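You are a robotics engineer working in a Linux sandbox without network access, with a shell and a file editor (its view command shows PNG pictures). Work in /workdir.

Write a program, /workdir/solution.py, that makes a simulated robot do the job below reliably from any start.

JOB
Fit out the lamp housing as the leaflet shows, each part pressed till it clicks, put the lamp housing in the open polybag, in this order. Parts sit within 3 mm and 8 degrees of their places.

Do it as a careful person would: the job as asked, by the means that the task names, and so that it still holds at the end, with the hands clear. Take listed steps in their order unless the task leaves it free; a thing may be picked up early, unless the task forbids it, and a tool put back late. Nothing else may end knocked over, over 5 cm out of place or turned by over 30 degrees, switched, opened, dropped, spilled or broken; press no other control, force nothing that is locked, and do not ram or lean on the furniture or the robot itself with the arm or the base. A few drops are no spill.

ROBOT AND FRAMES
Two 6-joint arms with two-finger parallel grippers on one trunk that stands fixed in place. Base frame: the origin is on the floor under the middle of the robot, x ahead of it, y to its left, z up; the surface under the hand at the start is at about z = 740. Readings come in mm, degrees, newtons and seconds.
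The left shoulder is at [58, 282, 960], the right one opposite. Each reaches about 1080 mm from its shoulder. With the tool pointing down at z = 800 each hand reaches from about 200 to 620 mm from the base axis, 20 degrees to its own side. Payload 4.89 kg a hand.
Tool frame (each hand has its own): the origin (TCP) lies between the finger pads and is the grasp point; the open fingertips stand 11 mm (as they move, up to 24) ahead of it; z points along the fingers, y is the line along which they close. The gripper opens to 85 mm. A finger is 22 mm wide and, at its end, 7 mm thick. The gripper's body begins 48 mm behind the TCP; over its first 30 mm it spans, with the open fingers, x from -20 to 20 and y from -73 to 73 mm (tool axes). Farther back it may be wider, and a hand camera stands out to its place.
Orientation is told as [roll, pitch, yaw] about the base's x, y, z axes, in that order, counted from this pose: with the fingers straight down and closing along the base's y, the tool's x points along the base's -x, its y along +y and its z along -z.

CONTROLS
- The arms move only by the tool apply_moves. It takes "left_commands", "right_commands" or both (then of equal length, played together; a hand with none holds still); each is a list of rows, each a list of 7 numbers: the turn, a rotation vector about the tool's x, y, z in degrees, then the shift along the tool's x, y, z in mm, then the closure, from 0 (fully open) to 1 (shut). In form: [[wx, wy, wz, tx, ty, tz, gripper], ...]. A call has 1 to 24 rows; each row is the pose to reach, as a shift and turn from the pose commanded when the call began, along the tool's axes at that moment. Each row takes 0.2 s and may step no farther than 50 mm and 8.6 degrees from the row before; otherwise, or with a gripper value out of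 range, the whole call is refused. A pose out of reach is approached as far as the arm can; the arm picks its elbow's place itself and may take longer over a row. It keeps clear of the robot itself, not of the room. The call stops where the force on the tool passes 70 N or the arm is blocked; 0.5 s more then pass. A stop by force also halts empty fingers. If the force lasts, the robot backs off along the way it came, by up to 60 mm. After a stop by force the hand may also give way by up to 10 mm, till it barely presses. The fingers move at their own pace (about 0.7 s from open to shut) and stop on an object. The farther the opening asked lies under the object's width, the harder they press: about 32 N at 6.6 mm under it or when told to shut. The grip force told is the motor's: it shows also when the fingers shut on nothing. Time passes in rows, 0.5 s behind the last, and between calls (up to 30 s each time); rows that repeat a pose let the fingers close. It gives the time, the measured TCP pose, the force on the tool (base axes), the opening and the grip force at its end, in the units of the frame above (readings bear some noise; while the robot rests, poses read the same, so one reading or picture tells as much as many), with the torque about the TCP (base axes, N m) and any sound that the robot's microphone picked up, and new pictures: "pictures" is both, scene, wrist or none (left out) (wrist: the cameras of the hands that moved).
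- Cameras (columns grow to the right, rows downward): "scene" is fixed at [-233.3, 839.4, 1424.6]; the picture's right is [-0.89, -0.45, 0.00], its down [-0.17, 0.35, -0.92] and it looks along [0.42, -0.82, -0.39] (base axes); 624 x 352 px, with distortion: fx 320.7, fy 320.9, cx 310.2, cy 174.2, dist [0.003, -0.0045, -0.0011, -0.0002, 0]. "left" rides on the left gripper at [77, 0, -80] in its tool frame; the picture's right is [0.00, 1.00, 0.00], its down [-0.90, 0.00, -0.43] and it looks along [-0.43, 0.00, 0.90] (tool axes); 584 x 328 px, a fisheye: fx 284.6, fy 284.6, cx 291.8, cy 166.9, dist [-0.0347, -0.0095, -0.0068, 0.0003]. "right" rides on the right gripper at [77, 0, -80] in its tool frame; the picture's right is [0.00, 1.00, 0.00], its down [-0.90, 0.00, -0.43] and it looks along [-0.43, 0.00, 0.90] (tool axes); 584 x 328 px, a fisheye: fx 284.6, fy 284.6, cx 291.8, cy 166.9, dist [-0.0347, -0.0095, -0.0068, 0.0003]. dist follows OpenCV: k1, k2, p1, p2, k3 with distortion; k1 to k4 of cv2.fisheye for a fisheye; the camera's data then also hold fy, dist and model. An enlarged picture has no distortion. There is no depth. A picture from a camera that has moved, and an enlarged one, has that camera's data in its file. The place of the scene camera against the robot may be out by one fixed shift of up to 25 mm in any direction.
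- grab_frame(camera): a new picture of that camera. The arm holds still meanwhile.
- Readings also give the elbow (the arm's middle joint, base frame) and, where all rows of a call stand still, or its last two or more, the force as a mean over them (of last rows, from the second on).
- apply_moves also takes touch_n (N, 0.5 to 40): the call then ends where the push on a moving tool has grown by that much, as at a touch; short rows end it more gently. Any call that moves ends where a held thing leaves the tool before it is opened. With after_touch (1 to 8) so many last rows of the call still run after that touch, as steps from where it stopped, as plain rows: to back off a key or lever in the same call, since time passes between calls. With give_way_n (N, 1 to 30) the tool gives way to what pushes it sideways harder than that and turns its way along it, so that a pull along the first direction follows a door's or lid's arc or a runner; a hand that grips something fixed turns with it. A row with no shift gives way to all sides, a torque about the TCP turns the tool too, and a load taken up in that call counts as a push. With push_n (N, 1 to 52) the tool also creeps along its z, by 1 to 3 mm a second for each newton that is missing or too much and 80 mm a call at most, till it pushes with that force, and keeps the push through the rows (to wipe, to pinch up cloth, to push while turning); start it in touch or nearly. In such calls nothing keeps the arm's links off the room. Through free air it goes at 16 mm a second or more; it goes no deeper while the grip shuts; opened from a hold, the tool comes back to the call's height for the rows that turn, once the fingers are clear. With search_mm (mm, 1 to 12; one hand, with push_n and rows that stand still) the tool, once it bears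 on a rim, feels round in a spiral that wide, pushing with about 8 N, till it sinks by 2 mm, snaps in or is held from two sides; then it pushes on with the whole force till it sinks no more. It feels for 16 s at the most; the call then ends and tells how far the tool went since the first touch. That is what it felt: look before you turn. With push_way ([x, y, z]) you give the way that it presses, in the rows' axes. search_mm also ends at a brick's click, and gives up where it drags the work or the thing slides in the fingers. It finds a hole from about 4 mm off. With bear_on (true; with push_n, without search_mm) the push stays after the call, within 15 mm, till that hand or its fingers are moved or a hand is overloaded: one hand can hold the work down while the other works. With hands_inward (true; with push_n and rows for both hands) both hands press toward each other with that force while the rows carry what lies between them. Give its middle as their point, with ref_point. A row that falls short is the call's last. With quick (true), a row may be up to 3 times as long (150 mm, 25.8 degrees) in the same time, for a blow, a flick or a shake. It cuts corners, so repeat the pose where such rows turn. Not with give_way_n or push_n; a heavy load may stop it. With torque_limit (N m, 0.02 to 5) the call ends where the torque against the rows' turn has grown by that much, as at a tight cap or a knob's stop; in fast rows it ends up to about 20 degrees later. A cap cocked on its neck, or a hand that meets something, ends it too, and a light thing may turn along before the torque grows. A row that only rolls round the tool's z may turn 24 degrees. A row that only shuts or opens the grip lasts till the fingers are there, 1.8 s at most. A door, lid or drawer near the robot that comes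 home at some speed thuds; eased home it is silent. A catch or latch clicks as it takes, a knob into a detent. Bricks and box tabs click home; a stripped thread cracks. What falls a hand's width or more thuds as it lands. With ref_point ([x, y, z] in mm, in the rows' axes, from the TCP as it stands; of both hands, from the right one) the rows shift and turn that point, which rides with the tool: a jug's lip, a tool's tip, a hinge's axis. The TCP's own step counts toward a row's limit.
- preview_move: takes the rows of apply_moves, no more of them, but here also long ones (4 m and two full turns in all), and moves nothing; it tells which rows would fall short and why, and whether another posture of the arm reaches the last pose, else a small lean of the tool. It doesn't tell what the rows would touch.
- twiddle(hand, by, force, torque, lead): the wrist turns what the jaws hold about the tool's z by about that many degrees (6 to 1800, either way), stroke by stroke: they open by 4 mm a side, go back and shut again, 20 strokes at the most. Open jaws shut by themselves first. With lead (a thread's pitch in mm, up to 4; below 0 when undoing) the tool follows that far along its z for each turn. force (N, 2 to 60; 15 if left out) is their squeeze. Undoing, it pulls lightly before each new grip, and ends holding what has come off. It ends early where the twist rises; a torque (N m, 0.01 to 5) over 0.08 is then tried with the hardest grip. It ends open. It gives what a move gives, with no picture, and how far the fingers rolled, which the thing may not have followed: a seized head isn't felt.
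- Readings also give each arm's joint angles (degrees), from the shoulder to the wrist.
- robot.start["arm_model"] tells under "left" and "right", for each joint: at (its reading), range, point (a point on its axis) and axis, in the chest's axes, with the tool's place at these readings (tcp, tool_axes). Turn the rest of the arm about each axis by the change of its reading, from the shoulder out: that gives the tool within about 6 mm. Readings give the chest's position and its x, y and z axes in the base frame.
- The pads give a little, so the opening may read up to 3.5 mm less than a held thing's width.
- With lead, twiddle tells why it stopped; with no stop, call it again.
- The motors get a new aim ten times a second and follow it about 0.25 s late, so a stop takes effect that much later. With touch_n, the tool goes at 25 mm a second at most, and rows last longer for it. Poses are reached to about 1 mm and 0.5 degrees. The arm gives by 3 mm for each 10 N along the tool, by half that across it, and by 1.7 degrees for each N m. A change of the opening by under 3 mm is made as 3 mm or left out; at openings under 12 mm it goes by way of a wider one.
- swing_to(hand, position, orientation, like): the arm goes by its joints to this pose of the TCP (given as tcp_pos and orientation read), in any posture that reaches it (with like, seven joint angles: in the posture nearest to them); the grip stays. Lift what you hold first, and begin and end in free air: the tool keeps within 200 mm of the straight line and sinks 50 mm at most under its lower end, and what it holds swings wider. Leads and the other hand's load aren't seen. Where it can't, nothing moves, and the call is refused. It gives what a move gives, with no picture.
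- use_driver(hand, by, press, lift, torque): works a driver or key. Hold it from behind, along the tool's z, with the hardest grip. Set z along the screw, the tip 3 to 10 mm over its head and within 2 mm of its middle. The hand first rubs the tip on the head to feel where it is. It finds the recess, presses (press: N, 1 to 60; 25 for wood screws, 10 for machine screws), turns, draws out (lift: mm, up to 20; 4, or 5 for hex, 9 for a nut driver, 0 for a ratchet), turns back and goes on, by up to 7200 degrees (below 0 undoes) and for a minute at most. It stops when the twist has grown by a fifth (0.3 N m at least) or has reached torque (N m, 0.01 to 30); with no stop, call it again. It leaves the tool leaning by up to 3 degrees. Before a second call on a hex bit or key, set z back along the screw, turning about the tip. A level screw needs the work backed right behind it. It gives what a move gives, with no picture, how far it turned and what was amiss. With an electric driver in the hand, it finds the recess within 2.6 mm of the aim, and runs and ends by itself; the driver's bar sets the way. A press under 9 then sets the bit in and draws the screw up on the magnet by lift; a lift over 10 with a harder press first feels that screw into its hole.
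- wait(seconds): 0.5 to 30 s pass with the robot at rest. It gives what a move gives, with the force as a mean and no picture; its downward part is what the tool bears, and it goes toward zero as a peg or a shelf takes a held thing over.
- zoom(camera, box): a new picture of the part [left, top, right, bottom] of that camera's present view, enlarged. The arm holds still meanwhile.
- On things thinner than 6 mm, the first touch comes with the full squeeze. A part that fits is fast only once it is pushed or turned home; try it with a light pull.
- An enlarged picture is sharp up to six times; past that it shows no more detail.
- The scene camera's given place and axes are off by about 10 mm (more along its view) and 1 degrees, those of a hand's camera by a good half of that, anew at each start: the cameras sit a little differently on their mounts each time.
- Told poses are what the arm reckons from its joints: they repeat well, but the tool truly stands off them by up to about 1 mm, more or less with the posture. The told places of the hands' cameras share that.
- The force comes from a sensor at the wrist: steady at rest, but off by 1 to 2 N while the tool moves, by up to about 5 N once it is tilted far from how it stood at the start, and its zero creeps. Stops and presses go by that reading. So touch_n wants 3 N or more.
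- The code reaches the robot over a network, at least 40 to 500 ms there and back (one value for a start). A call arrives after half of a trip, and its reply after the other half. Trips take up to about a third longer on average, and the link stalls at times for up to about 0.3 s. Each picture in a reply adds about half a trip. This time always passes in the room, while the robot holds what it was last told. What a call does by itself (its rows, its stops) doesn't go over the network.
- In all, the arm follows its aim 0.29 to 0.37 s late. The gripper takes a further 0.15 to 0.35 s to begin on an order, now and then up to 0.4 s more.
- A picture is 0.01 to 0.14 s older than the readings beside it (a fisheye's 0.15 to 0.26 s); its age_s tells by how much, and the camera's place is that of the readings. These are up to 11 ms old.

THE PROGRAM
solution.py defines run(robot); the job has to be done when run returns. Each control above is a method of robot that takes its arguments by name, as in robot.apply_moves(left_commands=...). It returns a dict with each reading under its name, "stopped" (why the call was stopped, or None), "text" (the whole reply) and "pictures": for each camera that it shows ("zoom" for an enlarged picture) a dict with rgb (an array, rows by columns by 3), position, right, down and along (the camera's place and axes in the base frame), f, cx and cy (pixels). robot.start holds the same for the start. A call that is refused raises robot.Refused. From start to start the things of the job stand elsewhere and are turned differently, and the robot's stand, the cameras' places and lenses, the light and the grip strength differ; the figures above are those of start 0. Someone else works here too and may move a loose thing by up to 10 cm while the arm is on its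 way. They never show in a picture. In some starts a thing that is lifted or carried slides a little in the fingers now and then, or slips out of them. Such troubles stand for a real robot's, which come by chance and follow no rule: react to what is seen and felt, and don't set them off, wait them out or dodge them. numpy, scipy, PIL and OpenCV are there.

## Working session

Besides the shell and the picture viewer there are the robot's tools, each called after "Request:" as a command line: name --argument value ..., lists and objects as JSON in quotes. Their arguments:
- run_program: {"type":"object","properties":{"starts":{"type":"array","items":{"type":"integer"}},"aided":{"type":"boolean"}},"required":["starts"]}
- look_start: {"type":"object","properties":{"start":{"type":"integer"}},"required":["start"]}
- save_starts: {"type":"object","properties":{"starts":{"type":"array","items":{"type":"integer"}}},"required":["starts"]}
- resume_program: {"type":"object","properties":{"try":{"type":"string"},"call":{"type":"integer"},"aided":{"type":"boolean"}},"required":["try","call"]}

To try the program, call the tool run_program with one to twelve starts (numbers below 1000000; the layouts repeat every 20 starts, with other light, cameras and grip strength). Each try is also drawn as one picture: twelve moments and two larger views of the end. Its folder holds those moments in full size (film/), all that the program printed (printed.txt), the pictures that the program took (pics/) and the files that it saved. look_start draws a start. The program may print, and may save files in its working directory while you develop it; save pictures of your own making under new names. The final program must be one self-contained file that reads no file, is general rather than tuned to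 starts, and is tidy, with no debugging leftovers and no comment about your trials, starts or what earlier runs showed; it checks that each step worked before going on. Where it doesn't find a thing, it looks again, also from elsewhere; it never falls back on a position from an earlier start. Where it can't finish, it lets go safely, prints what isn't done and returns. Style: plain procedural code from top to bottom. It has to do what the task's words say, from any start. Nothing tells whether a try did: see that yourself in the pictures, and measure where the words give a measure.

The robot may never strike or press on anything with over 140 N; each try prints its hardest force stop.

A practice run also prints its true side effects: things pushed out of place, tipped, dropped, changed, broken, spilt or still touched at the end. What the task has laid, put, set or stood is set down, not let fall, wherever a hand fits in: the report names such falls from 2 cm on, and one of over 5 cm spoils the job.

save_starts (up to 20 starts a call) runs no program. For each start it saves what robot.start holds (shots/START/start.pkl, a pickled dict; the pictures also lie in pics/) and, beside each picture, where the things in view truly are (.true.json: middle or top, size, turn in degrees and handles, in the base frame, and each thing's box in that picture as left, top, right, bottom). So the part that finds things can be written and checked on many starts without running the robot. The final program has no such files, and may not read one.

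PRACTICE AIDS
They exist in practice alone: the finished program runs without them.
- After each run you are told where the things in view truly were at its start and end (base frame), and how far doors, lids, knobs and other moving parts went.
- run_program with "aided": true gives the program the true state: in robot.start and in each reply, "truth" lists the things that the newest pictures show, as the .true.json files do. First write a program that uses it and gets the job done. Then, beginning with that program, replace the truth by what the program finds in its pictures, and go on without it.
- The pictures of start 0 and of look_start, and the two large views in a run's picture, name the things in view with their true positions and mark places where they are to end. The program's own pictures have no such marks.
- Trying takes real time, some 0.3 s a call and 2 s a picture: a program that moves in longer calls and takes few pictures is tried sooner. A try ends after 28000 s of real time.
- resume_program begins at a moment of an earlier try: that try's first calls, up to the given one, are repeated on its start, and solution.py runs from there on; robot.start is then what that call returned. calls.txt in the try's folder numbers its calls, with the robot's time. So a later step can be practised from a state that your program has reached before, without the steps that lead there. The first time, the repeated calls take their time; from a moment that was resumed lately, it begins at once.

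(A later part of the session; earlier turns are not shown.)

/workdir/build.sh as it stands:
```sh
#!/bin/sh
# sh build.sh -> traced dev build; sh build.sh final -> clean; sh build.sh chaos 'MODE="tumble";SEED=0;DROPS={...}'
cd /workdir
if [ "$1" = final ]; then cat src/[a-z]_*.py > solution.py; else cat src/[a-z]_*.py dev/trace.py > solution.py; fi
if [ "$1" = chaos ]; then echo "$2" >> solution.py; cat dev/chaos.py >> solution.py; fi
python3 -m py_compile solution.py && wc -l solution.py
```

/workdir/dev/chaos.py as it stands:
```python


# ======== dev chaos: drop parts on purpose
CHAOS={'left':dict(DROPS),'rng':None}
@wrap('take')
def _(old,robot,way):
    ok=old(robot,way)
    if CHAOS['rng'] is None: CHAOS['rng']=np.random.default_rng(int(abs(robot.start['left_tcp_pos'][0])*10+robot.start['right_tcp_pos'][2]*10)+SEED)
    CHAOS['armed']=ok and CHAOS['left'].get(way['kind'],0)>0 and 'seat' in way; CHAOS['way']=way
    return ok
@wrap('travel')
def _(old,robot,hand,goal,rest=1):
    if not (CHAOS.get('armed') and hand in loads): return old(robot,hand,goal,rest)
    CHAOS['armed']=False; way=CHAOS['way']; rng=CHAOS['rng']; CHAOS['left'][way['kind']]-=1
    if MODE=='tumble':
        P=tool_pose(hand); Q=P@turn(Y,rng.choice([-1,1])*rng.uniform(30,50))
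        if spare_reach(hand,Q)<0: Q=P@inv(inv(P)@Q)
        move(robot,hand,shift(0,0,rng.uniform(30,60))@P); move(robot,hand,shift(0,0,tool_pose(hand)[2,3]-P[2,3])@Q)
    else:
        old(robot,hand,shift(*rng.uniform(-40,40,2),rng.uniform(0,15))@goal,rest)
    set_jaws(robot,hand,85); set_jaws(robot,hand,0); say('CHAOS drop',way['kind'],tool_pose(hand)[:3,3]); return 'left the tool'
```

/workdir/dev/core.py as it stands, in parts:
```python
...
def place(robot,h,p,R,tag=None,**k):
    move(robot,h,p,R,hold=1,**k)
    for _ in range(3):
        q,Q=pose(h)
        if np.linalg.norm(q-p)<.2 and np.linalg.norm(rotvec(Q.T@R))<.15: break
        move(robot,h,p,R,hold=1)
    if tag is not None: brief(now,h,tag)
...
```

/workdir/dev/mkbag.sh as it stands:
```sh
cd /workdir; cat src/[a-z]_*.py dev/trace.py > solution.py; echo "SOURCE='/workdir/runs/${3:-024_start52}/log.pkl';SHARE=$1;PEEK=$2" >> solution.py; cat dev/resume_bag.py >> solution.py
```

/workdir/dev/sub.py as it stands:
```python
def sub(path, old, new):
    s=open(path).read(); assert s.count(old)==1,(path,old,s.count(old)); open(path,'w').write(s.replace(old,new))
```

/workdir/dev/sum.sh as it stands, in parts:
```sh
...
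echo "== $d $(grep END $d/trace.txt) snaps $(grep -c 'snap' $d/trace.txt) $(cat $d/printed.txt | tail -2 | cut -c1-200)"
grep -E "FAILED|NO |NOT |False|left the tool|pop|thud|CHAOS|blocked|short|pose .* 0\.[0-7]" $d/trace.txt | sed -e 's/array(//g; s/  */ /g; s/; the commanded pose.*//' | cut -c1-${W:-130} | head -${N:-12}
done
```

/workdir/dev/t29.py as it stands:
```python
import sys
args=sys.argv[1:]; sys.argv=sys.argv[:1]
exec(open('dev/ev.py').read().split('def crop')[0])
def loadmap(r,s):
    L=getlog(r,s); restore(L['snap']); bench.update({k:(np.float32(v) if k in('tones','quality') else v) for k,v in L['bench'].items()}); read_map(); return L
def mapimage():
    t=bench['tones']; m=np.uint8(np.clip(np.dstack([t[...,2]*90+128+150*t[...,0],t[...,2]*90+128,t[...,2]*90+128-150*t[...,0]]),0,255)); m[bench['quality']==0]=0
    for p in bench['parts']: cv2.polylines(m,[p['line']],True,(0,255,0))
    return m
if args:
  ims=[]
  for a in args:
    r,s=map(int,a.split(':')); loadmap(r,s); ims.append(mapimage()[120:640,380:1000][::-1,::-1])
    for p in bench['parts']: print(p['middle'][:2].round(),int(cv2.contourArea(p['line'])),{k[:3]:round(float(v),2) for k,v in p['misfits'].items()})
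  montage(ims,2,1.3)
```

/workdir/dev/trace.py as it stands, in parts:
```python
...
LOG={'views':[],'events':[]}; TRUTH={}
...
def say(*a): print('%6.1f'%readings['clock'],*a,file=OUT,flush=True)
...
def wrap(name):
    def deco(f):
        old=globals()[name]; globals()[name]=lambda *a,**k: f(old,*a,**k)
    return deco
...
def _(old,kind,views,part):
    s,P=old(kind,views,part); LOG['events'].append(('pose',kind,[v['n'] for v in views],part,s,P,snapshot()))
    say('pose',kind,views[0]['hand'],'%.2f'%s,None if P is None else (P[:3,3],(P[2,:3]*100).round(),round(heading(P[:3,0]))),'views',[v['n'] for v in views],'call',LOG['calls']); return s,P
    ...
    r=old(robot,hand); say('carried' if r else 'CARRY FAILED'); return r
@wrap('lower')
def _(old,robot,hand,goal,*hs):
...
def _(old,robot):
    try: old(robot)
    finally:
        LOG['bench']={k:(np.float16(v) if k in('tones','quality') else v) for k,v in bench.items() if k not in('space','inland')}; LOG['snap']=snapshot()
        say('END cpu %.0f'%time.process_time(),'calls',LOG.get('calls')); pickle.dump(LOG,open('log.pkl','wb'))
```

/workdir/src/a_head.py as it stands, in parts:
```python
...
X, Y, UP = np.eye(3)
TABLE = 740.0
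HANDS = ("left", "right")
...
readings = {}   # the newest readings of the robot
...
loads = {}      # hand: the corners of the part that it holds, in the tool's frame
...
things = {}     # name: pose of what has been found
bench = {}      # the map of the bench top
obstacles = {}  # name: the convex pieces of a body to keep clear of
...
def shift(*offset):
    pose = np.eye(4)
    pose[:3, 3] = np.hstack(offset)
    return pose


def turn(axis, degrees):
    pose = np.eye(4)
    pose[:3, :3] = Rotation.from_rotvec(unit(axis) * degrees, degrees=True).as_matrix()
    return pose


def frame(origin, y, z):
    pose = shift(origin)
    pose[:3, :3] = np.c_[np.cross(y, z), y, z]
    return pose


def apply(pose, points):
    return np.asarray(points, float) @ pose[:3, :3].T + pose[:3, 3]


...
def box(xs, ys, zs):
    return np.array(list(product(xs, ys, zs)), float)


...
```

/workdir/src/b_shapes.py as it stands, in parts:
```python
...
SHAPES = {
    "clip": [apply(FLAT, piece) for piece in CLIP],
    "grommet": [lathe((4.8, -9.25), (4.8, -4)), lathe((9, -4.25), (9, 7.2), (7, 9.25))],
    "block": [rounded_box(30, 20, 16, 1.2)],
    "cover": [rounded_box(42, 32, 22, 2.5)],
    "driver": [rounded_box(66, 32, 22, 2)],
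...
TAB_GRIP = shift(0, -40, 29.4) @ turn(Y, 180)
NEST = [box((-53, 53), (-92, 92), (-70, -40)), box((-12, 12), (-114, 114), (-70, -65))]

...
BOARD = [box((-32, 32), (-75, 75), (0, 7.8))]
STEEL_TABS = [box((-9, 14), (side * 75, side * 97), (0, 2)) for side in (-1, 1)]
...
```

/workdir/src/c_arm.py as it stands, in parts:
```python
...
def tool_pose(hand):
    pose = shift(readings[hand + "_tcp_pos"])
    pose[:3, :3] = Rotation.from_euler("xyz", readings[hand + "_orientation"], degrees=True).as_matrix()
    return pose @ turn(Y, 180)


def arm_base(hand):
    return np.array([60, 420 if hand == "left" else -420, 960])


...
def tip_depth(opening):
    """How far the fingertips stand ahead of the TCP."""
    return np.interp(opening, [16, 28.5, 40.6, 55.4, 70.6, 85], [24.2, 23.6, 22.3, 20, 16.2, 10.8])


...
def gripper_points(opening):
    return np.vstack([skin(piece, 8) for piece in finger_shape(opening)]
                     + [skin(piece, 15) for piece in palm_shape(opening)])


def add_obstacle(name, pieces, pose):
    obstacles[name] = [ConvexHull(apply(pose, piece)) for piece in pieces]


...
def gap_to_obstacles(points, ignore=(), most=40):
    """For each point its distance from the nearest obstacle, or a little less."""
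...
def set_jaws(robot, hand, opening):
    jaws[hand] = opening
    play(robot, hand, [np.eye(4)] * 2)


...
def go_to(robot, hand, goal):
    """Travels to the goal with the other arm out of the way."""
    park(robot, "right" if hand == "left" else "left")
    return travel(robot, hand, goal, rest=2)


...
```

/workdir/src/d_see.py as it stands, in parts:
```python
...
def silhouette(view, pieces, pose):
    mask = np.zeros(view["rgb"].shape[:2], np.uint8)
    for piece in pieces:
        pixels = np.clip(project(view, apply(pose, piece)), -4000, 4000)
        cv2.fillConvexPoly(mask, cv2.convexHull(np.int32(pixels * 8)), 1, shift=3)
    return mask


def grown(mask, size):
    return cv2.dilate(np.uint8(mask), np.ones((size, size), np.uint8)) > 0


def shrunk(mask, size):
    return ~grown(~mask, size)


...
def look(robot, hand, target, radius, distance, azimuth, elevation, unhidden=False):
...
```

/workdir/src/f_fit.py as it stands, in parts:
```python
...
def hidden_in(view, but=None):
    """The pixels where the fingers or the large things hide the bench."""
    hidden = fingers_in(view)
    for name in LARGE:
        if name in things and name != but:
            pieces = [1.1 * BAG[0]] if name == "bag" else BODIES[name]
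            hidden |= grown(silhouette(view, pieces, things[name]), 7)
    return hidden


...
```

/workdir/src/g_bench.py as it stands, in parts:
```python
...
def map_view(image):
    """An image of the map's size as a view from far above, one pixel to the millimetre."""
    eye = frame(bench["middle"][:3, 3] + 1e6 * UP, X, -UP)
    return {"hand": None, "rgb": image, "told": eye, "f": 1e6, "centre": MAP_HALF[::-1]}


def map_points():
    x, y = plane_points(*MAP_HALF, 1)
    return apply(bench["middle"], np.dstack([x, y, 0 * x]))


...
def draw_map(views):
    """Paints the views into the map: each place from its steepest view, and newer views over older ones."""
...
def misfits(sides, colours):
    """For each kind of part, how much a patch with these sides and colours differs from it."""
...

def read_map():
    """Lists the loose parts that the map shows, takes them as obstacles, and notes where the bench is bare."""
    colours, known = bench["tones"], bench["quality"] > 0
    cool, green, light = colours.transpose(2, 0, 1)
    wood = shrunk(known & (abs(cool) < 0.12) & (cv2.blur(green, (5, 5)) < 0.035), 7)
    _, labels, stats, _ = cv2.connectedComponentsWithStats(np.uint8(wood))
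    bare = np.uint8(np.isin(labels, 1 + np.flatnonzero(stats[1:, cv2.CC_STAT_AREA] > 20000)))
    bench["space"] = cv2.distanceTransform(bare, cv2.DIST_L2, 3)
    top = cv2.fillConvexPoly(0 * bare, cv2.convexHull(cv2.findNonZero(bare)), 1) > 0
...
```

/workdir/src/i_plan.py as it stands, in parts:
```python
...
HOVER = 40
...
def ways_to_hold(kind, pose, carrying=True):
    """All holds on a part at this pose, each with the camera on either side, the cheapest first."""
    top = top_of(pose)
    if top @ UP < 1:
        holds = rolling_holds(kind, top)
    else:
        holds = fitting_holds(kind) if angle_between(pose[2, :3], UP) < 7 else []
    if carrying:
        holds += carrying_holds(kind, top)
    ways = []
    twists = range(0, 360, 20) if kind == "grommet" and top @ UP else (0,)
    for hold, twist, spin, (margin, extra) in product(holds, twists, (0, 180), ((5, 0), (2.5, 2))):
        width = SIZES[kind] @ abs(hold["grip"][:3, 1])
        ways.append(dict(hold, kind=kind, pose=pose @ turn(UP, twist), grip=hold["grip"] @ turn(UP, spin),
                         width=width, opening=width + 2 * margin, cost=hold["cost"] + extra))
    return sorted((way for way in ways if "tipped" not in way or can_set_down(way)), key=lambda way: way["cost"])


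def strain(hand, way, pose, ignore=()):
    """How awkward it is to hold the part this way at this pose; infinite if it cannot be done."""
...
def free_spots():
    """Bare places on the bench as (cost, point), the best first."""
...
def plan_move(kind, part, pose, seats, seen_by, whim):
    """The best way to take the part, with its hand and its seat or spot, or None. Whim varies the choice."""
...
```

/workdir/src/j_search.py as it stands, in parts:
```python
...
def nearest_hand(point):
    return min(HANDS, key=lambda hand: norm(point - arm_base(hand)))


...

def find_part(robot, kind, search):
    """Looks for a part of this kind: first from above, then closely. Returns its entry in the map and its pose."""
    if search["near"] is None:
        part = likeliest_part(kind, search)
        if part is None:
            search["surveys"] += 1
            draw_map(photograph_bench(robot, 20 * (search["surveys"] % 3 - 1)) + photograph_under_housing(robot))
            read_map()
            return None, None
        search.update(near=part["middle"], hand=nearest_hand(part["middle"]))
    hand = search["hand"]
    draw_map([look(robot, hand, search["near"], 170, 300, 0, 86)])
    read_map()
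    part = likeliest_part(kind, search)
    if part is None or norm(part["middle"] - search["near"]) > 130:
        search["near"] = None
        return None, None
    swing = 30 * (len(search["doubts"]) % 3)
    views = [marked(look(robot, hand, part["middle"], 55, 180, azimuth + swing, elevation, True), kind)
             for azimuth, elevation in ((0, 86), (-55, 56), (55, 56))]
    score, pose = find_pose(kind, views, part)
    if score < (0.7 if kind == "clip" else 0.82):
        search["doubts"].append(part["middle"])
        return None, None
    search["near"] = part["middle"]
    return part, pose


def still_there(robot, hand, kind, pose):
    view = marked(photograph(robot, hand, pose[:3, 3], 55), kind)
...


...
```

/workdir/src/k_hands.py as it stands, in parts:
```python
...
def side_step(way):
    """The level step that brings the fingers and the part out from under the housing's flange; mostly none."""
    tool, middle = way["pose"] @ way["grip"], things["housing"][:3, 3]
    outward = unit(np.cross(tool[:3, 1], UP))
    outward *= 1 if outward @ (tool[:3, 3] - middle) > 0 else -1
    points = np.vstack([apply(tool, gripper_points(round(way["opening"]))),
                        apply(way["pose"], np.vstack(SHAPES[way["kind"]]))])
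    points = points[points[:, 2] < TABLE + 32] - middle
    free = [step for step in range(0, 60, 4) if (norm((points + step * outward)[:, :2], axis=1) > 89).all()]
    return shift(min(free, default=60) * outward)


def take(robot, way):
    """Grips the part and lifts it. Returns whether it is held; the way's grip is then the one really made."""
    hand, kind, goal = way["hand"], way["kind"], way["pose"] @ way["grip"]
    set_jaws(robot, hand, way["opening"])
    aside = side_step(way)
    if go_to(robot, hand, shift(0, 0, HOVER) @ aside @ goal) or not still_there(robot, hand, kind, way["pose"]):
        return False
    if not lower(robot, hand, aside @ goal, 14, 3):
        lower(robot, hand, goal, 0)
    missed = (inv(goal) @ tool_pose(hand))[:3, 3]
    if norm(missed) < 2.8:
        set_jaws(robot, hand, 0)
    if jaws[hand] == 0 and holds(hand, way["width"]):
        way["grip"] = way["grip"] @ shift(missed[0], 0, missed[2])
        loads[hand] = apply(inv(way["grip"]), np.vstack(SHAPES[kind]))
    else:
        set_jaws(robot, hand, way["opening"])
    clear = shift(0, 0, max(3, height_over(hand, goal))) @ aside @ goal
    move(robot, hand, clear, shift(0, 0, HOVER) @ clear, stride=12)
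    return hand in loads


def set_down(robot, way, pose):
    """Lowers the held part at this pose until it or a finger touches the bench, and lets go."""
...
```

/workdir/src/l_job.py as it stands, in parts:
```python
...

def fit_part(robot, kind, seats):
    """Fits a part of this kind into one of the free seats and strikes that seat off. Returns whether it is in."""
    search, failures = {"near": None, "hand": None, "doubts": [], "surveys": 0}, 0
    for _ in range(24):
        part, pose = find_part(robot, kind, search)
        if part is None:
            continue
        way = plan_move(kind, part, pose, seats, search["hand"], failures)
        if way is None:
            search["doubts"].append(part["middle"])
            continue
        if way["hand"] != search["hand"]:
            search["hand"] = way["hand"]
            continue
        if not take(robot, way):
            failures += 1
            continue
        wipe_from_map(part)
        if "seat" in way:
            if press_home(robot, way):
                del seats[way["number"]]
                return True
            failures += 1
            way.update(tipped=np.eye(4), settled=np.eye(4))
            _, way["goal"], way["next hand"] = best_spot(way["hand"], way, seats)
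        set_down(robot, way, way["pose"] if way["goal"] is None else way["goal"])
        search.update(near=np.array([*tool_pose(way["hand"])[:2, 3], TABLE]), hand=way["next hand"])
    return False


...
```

View /workdir/v/m.png

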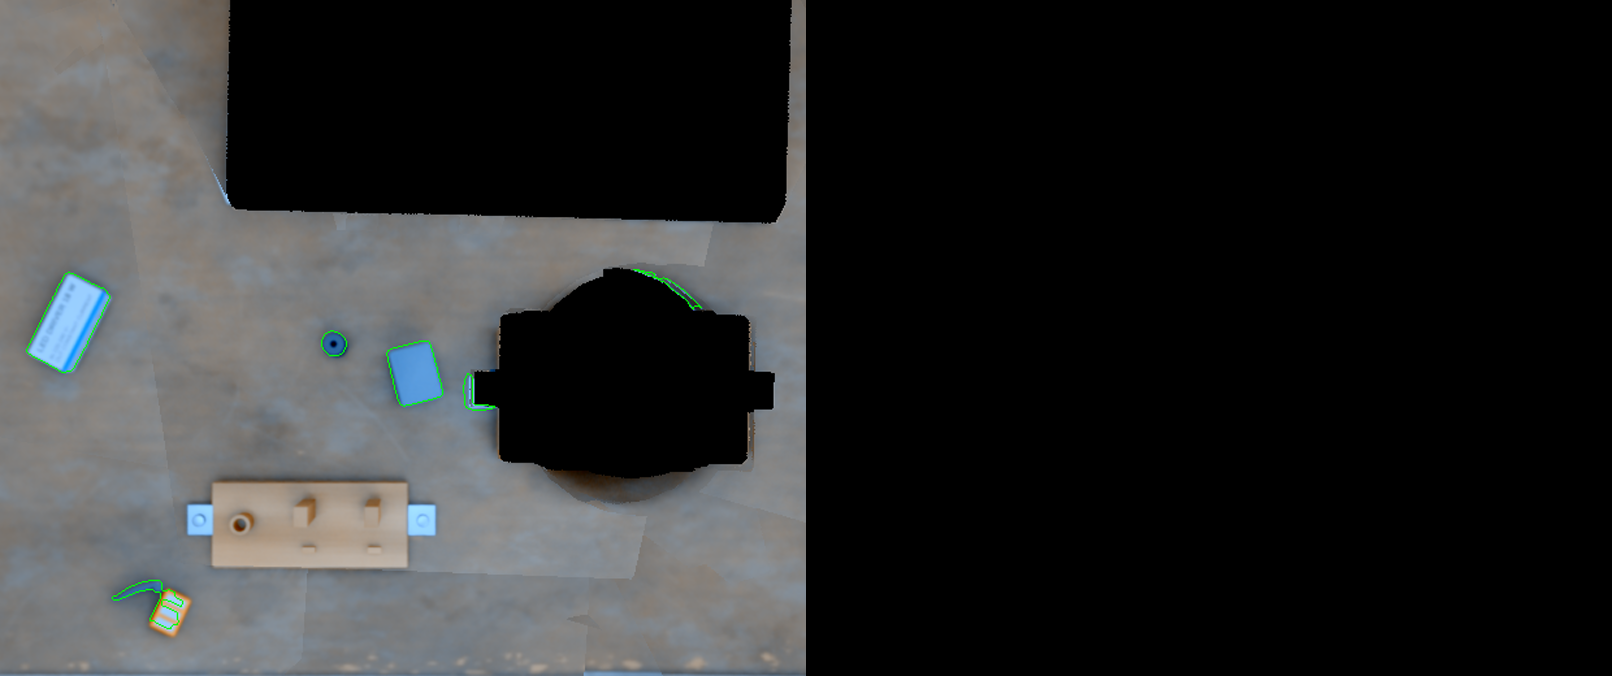

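```bash
cd /workdir && python3 - <<'E'
import sys; sys.path.insert(0,'dev')
from sub import sub
sub('src/b_shapes.py','box((-12, 12), (-114, 114), (-70, -65))]','box((-14, 14), (-119, 119), (-70, -65))]')
sub('src/f_fit.py','things[name]), 7)','things[name]), 11)')
s=open('src/g_bench.py').read()
s=s[:s.index('def read_map')]+'''def note_bare_places():
    """Notes for each place of the map how far bare wood reaches around it, and how far the bench does."""
    cool, green, _ = bench["tones"].transpose(2, 0, 1)
    wood = shrunk((bench["quality"] > 0) & (abs(cool) < 0.12) & (cv2.blur(green, (5, 5)) < 0.035), 7)
    _, labels, stats, _ = cv2.connectedComponentsWithStats(np.uint8(wood))
    bare = np.uint8(np.isin(labels, 1 + np.flatnonzero(stats[1:, cv2.CC_STAT_AREA] > 20000)))
    top = cv2.fillConvexPoly(0 * bare, cv2.convexHull(cv2.findNonZero(bare)), 1)
    bench["space"], bench["inland"] = (cv2.distanceTransform(mask, cv2.DIST_L2, 3) for mask in (bare, top))


def loose_places():
    """The places of the map that have the colour of a part."""
    cool, _, light = bench["tones"].transpose(2, 0, 1)
    rack, tabs = (grown(silhouette(map_view(cool), pieces, things["rack"]), 11) for pieces in (BOARD, STEEL_TABS))
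    loose = (cool > 0.14) | (cool < np.where(rack | (light < 0.1), -0.45, -0.3))
    loose &= (~tabs | grown(shrunk(light < -0.15, 3), 3)) & (bench["inland"] > 0) & (bench["quality"] > 0)
    return shrunk(grown(loose, 4), 4)


def read_map():
    """Lists the patches of the map that may be loose parts, and takes them as obstacles."""
    note_bare_places()
    for part in bench.get("parts", ()):
        del obstacles[part["name"]]
    bench["parts"], loose, places = [], np.uint8(loose_places()), map_points()
    for line in cv2.findContours(loose, cv2.RETR_EXTERNAL, cv2.CHAIN_APPROX_SIMPLE)[0]:
        area = cv2.contourArea(line)
        if area < 45:
            continue
        inside = cv2.drawContours(0 * loose, [line], 0, 1, -1) > 0
        ground = places[inside] * (1, 1, 0) + (0, 0, TABLE)
        middle, sides, _ = cv2.minAreaRect(np.float32(ground[:, :2]))
        if min(sides) > 3 and max(sides) < 150:
            floor = TABLE + 8 * (abs(apply(inv(things["rack"]), [*middle, TABLE])[:2]) < (34, 77)).all()
            part = {"name": f"part {len(bench['parts'])}", "middle": np.array([*middle, floor + 7]), "floor": floor,
                    "inside": inside, "ground": ground, "misfits": misfits(sides, bench["tones"][inside]),
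                    "ragged": cv2.contourArea(cv2.convexHull(line)) / area - 1,
                    "crowded": max(sides) > 75 or gap_to_obstacles(ground + 4 * UP, ["table"]).min() < 6}
            top = ground + (floor - TABLE + (23 if area > 900 else 18)) * UP
            add_obstacle(part["name"], [np.vstack([ground, top])], np.eye(4))
            bench["parts"].append(part)


def wipe_from_map(part):
    bench["tones"][grown(part["inside"], 9)] = 0
    read_map()


'''
open('src/g_bench.py','w').write(s)
sub('src/i_plan.py','''        ways.append(dict(hold, kind=kind, pose=pose @ turn(UP, twist), grip=hold["grip"] @ turn(UP, spin),
                         width=width, opening=width + 2 * margin, cost=hold["cost"] + extra))''','''        ways.append(dict(hold, kind=kind, pose=pose @ turn(UP, twist), grip=hold["grip"] @ turn(UP, spin),
                         body=np.vstack(SHAPES[kind]), width=width, opening=width + 2 * margin,
                         cost=hold["cost"] + extra))''')
s=open('src/i_plan.py').read()
s+='''def patch_grips(part):
    """Grips on a patch of the map whose parts are not made out; those on a narrow, even stretch cost least."""
    ways = []
    for swing in range(0, 360, 10):
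        pose = shift(part["middle"][:2], part["floor"]) @ turn(UP, swing)
        body = apply(inv(pose), part["ground"]) * (1, 1, 0)
        for x, lean in product(np.arange(body[:, 0].min(), body[:, 0].max(), 4), (0, -30, 30)):
            along, across, _ = body[abs(body[:, 0] - x) < 13].T
            length, width = np.ptp(along) + 1, np.ptp(across) + 1
            z = -apply(turn(Y, lean), UP)
            tips = np.array([x - lean / 4, across.min() + width / 2, 1.5 + abs(lean) / 5])
            ways.append({"pose": pose, "grip": frame(tips - tip_depth(width / 2) * z, Y, z), "body": body[::20],
                         "width": width, "opening": width + 10,
                         "cost": (width - length + abs(lean)) / 60 - len(along) / (length * width)})
    return sorted((way for way in ways if way["opening"] < 80), key=lambda way: way["cost"])


def plan_spreading(part, whim):
    """A way to take something out of a patch of the map, with its hand and a bare spot for it, or None."""
    hands = sorted(HANDS, key=lambda hand: norm(part["middle"] - arm_base(hand)))
    for way, hand in product(patch_grips(part)[whim::3], hands):
        if strain(hand, way, way["pose"], [part["name"]]) < np.inf:
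            for (_, point), swing in product(free_spots(), range(0, 360, 45)):
                goal = shift(point[:2], TABLE) @ turn(UP, swing)
                if strain(hand, way, goal) < np.inf:
                    return dict(way, hand=hand, goal=goal)
    return None


'''
open('src/i_plan.py','w').write(s)
sub('src/k_hands.py','''apply(way["pose"], np.vstack(SHAPES[way["kind"]]))])''','''apply(way["pose"], way["body"])])''')
sub('src/k_hands.py','''    hand, kind, goal = way["hand"], way["kind"], way["pose"] @ way["grip"]
''','''    hand, goal, known = way["hand"], way["pose"] @ way["grip"], "kind" in way
''')
sub('src/k_hands.py','''    if go_to(robot, hand, shift(0, 0, HOVER) @ aside @ goal) or not still_there(robot, hand, kind, way["pose"]):
        return False
''','''    if go_to(robot, hand, shift(0, 0, HOVER) @ aside @ goal):
        return False
    if known and not still_there(robot, hand, way["kind"], way["pose"]):
        return False
''')
sub('src/k_hands.py','''    if norm(missed) < 2.8:
        set_jaws(robot, hand, 0)
''','''    if norm(missed) < (2.8 if known else 10):
        set_jaws(robot, hand, 0)
    if not known:
        way["width"] = readings[hand + "_opening"]
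''')
sub('src/k_hands.py','''apply(inv(way["grip"]), np.vstack(SHAPES[kind]))''','''apply(inv(way["grip"]), way["body"])''')
sub('src/l_job.py','''    search, failures = {"near": None, "hand": None, "doubts": [], "surveys": 0}, 0
    for _ in range(24):
        part, pose = find_part(robot, kind, search)
        if part is None:
            continue
        way = plan_move(kind, part, pose, seats, search["hand"], failures)
        if way is None:
            search["doubts"].append(part["middle"])
            continue
''','''    search = {"near": None, "last": None, "hand": None, "doubts": [], "surveys": 0}
    misses = failures = 0
    for _ in range(40):
        part, pose = find_part(robot, kind, search)
        way = part and plan_move(kind, part, pose, seats, search["hand"], failures)
        if way is None:
            misses += 1
            if part:
                search["doubts"].append(part["middle"])
            if misses % 3 == 0:
                spread_out(robot, search, misses // 3)
            continue
''')
sub('src/l_job.py','''        search.update(near=np.array([*tool_pose(way["hand"])[:2, 3], TABLE]), hand=way["next hand"])
''','''        left_at = np.array([*tool_pose(way["hand"])[:2, 3], TABLE])
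        search.update(near=left_at, last=left_at, hand=way["next hand"])
''')
sub('src/l_job.py','''def fit_part(''','''def spread_out(robot, search, turn_number):
    """Moves something out of the oddest patch of the map, in case the part sought lies against another there."""
    part = oddest_part(search)
    if part:
        hand = nearest_hand(part["middle"])
        look_down(robot, hand, part["middle"])
        search["last"] = part["middle"]
        part = oddest_part(search)
    way = part and plan_spreading(part, turn_number % 3)
    if way and take(robot, way):
        set_down(robot, way, way["goal"])
        look_down(robot, way["hand"], way["goal"][:3, 3])
    if way:
        look_down(robot, way["hand"], part["middle"])
    search.update(near=None, last=None if turn_number % 3 == 0 else search["last"])


def fit_part(''')
sub('src/j_search.py','''def find_part(''','''def oddest_part(search):
    """The entry of the map that looks least like a single part, or None; those near the last sighting come first."""
    def oddness(part):
        away = 0 if search["last"] is None else min(0.6, norm(part["middle"] - search["last"]) / 300)
        return min(part["misfits"].values()) + min(part["ragged"], 0.3) - away

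    return max(bench["parts"], key=oddness, default=None)


def look_down(robot, hand, place):
    """Renews the map around a place."""
    draw_map([look(robot, hand, place, 170, 300, 0, 86)])
    read_map()


def find_part(''')
sub('src/j_search.py','''    draw_map([look(robot, hand, search["near"], 170, 300, 0, 86)])
    read_map()
''','''    look_down(robot, hand, search["near"])
''')
sub('src/j_search.py','''    search["near"] = part["middle"]
''','''    search.update(near=part["middle"], last=part["middle"])
''')
s=open('dev/trace.py').read()
s=s.replace("[v['n'] for v in views],part,s,P","[v['n'] for v in views],{k:v for k,v in part.items() if k!='inside'},s,P").replace("if k not in('space','inland')}","if k not in('space','inland','parts')}")
s=s.replace("@wrap('lower')","""@wrap('plan_spreading')
def _(old,part,whim):
    w=old(part,whim); say('SPREAD',part['middle'][:2].round(),'view',len(LOG['views'])-1,None if w is None else '%s width %.0f cost %.2f at %s to %s'%(w['hand'],w['width'],w['cost'],(w['pose']@w['grip'])[:2,3].round(),w['goal'][:2,3].round())); return w
@wrap('lower')""")
open('dev/trace.py','w').write(s)
s=open('dev/t29.py').read()
s=s.replace("for k,v in L['bench'].items()}); read_map()","for k,v in L['bench'].items()}); bench.pop('parts',0); [obstacles.pop(k) for k in list(obstacles) if k.startswith('part')]; read_map()").replace("cv2.polylines(m,[p['line']],True,(0,255,0))","m[p['inside']&~shrunk(p['inside'],3)]=(0,255,0)").replace("int(cv2.contourArea(p['line']))","len(p['ground']),round(p['ragged'],2)")
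open('dev/t29.py','w').write(s)
E
sed -i 's/FAILED|NO /SPREAD|FAILED|NO /' dev/sum.sh
cat > dev/t30.py <<'E'
import sys
sys.argv=sys.argv[:1]
exec(open('dev/t29.py').read())
loadmap(35,71); t0=time.time(); read_map(); print('read',time.time()-t0)
p=oddest_part({'last':np.array([630,432,740])}); print(p['middle'],p['ragged'])
for whim in range(3):
    t0=time.time(); w=plan_spreading(p,whim); T=w['pose']@w['grip']; print(w['hand'],w['width'],w['cost'],T[:3,3],T[:3,1],w['goal'][:3,3],time.time()-t0)
E
python3 dev/t30.py; python3 dev/t29.py 35:71 34:66 | cut -c1-110
```

```text
read 0.18340206146240234
[550.7  460.64 747.  ] 0.650887573964497
left 7.916417395388407 -0.8768924211005835 [554.8 485.4 765.7] [-0.94 -0.34  0.  ] [698.28 428.4  740.  ] 0.2932567596435547
left 6.5 -0.8430280411133644 [551.4  490.89 765.7 ] [0.87 0.5  0.  ] [698.28 428.4  740.  ] 0.29318952560424805
left 7.6607650612537554 -0.8356755290467839 [554.76 488.05 765.7 ] [0.94 0.34 0.  ] [698.28 428.4  740.  ] 0.28293418884277344
[793.  63.] 233 1.16 {'cli': 0.37, 'gro': 1.24, 'blo': 2.18, 'cov': 1.04, 'dri': 1.41}
[749. 321.] 305 0.02 {'cli': 0.67, 'gro': 0.27, 'blo': 1.52, 'cov': 0.76, 'dri': 1.16}
[764. 525.] 2845 0.03 {'cli': 1.49, 'gro': 1.91, 'blo': 2.05, 'cov': 0.84, 'dri': 0.16}
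[726. 259.] 1636 0.03 {'cli': 1.0, 'gro': 1.26, 'blo': 1.56, 'cov': 0.17, 'dri': 0.64}
[708. 214.] 260 0.89 {'cli': 0.41, 'gro': 0.7, 'blo': 1.24, 'cov': 0.27, 'dri': 0.67}
[551. 461.] 930 0.65 {'cli': 2.04, 'gro': 2.45, 'blo': 0.58, 'cov': 1.44, 'dri': 1.4}
[757.  91.] 593 0.29 {'cli': 1.88, 'gro': 1.93, 'blo': 0.17, 'cov': 1.45, 'dri': 1.23}
[704. 123.] 618 0.2 {'cli': 0.28, 'gro': 0.82, 'blo': 1.48, 'cov': 0.26, 'dri': 0.71}
[707. 326.] 1665 0.04 {'cli': 1.03, 'gro': 1.28, 'blo': 1.59, 'cov': 0.2, 'dri': 0.64}
[558.   3.] 2723 0.03 {'cli': 1.52, 'gro': 1.99, 'blo': 2.12, 'cov': 0.94, 'dri': 0.15}
[531.  83.] 289 0.03 {'cli': 0.75, 'gro': 0.26, 'blo': 1.63, 'cov': 0.85, 'dri': 1.25}
```

```bash
cd /workdir && python3 - <<'E'
s=open('dev/chaos.py').read()
s=s.replace("CHAOS['left'].get(way['kind'],0)>0 and 'seat' in way","CHAOS['left'].get(way.get('kind'),0)>0 and 'seat' in way")
s=s.replace("    else:\n        old(","""    elif MODE=='cluster':
        n=bench['parts'][rng.integers(len(bench['parts']))]; edge=map_points()[grown(n['inside'],7)&~grown(n['inside'],5)]; e=edge[rng.integers(len(edge))]
        P=tool_pose(hand); c=apply(P,loads[hand].mean(0)); low=apply(P,np.vstack([loads[hand],gripper_points(85)]))[:,2].min()
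        old(robot,hand,shift(e[:2]-c[:2],n['floor']+26-low)@P,2); say('CHAOS beside',min(n['misfits'],key=n['misfits'].get),n['middle'][:2].round())
    else:
        old(""")
open('dev/chaos.py','w').write(s)
E
sh build.sh chaos 'MODE="cluster";SEED=0;DROPS=dict(clip=3,grommet=1,block=1,cover=1)'
```

```text
1659 solution.py
```

Request:
run_program --starts '[2,5,12,16]' --aided true

```text
start 2: the program ran to its end; ended at 1665 s after 699 calls; force stops 0; side effects: none; picture: runs/036_start2/film.png
truly, at the start (base frame, mm): spring clip middle [614.0, 205.0, 747.0], turned -99.0 degrees; spring clip middle [461.0, 227.0, 747.0], turned -113.0 degrees; cable grommet middle [682.0, 386.0, 749.0], turned 147.0 degrees; terminal block middle [479.0, 98.0, 748.0], turned 4.0 degrees; terminal cover middle [573.0, 473.0, 751.0], turned 172.0 degrees; lamp driver middle [689.0, 229.0, 751.0], turned -91.0 degrees; lamp housing middle [612.0, 50.0, 802.0], turned -90.0 degrees; open polybag middle [612.0, -240.0, 779.0]
truly, at the end (base frame, mm): spring clip middle [613.0, -315.0, 765.0], turned -90.0 degrees; spring clip middle [614.0, -161.0, 765.0], turned 89.0 degrees; cable grommet middle [613.0, -238.0, 783.0], turned 67.0 degrees; terminal block middle [579.0, -238.0, 789.0], turned -90.0 degrees; terminal cover middle [579.0, -238.0, 792.0], turned 90.0 degrees; lamp driver middle [646.0, -238.0, 792.0], turned -90.0 degrees; lamp housing middle [613.0, -238.0, 772.0], turned -90.0 degrees; open polybag middle [612.0, -240.0, 778.0]

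start 5: the program ran to its end; ended at 1645 s after 780 calls; force stops 1, the hardest at 70 N; side effects: none; picture: runs/036_start5/film.png
truly, at the start (base frame, mm): spring clip middle [387.0, 367.0, 747.0], turned 2.0 degrees; spring clip middle [793.0, 390.0, 747.0], turned 36.0 degrees; cable grommet middle [658.0, 229.0, 749.0], turned 75.0 degrees; terminal block middle [659.0, 425.0, 748.0], turned 8.0 degrees; terminal cover middle [601.0, 290.0, 751.0], turned -168.0 degrees; lamp driver middle [408.0, 113.0, 751.0], turned -30.0 degrees; lamp housing middle [562.0, 100.0, 802.0], turned -90.0 degrees; open polybag middle [562.0, -190.0, 779.0]; leaflet middle [813.0, 69.0, 873.0], turned -96.0 degrees
truly, at the end (base frame, mm): spring clip middle [563.0, 21.0, 794.0], turned -89.0 degrees; spring clip middle [562.0, 175.0, 794.0], turned 89.0 degrees; cable grommet middle [924.0, 289.0, 749.0], turned 97.0 degrees; terminal block middle [659.0, 425.0, 748.0], turned 8.0 degrees; terminal cover middle [601.0, 290.0, 751.0], turned -168.0 degrees; lamp driver middle [674.0, 231.0, 751.0], turned -180.0 degrees; lamp housing middle [562.0, 98.0, 802.0], turned -90.0 degrees; open polybag middle [562.0, -190.0, 779.0]
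Not done: fitting the grommet, fitting the block, fitting the cover, fitting the driver, bagging the housing

start 12: the program ran to its end; ended at 1791 s after 886 calls; force stops 0; side effects: none; picture: runs/036_start12/film.png
truly, at the start (base frame, mm): spring clip middle [716.0, 443.0, 747.0], turned -87.0 degrees; spring clip middle [374.0, 306.0, 747.0], turned 178.0 degrees; cable grommet middle [554.0, 214.0, 749.0], turned 139.0 degrees; terminal block middle [636.0, 207.0, 748.0], turned 136.0 degrees; terminal cover middle [617.0, 313.0, 751.0], turned -146.0 degrees; lamp driver middle [558.0, 463.0, 751.0], turned 95.0 degrees; lamp housing middle [562.0, 50.0, 802.0], turned -90.0 degrees; open polybag middle [562.0, -240.0, 779.0]; leaflet middle [852.0, 165.0, 873.0], turned -84.0 degrees
truly, at the end (base frame, mm): spring clip middle [697.0, 6.0, 743.0], turned 116.0 degrees; spring clip middle [563.0, 127.0, 794.0], turned 90.0 degrees; cable grommet middle [554.0, 214.0, 749.0], turned 139.0 degrees; terminal block middle [636.0, 207.0, 748.0], turned 136.0 degrees; terminal cover middle [617.0, 313.0, 751.0], turned -146.0 degrees; lamp driver middle [558.0, 463.0, 751.0], turned 95.0 degrees; lamp housing middle [562.0, 50.0, 802.0], turned -90.0 degrees; open polybag middle [562.0, -240.0, 779.0]
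Not done: fitting the clip, fitting the grommet, fitting the block, fitting the cover, fitting the driver, bagging the housing

start 16: the program ran to its end; ended at 1289 s after 502 calls; force stops 0; side effects: none; picture: runs/036_start16/film.png
truly, at the start (base frame, mm): spring clip middle [639.0, 313.0, 747.0], turned -18.0 degrees; spring clip middle [678.0, 257.0, 747.0], turned -157.0 degrees; cable grommet middle [640.0, 106.0, 749.0], turned -129.0 degrees; terminal block middle [521.0, 71.0, 748.0], turned 137.0 degrees; terminal cover middle [779.0, 366.0, 751.0], turned 121.0 degrees; lamp driver middle [699.0, 405.0, 751.0], turned -157.0 degrees; lamp housing middle [662.0, -50.0, 802.0], turned -90.0 degrees; open polybag middle [662.0, -340.0, 779.0]
truly, at the end (base frame, mm): spring clip middle [663.0, 24.0, 794.0], turned 86.0 degrees; spring clip middle [669.0, -8.0, 813.0], turned 5.0 degrees; cable grommet middle [640.0, 106.0, 749.0], turned -129.0 degrees; terminal block middle [521.0, 71.0, 748.0], turned 137.0 degrees; terminal cover middle [701.0, 159.0, 751.0], turned 91.0 degrees; lamp driver middle [699.0, 405.0, 751.0], turned -157.0 degrees; lamp housing middle [658.0, -52.0, 802.0], turned -94.0 degrees; open polybag middle [662.0, -340.0, 779.0]
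Not done: fitting the clip, fitting the grommet, fitting the block, fitting the cover, fitting the driver, bagging the housing
```

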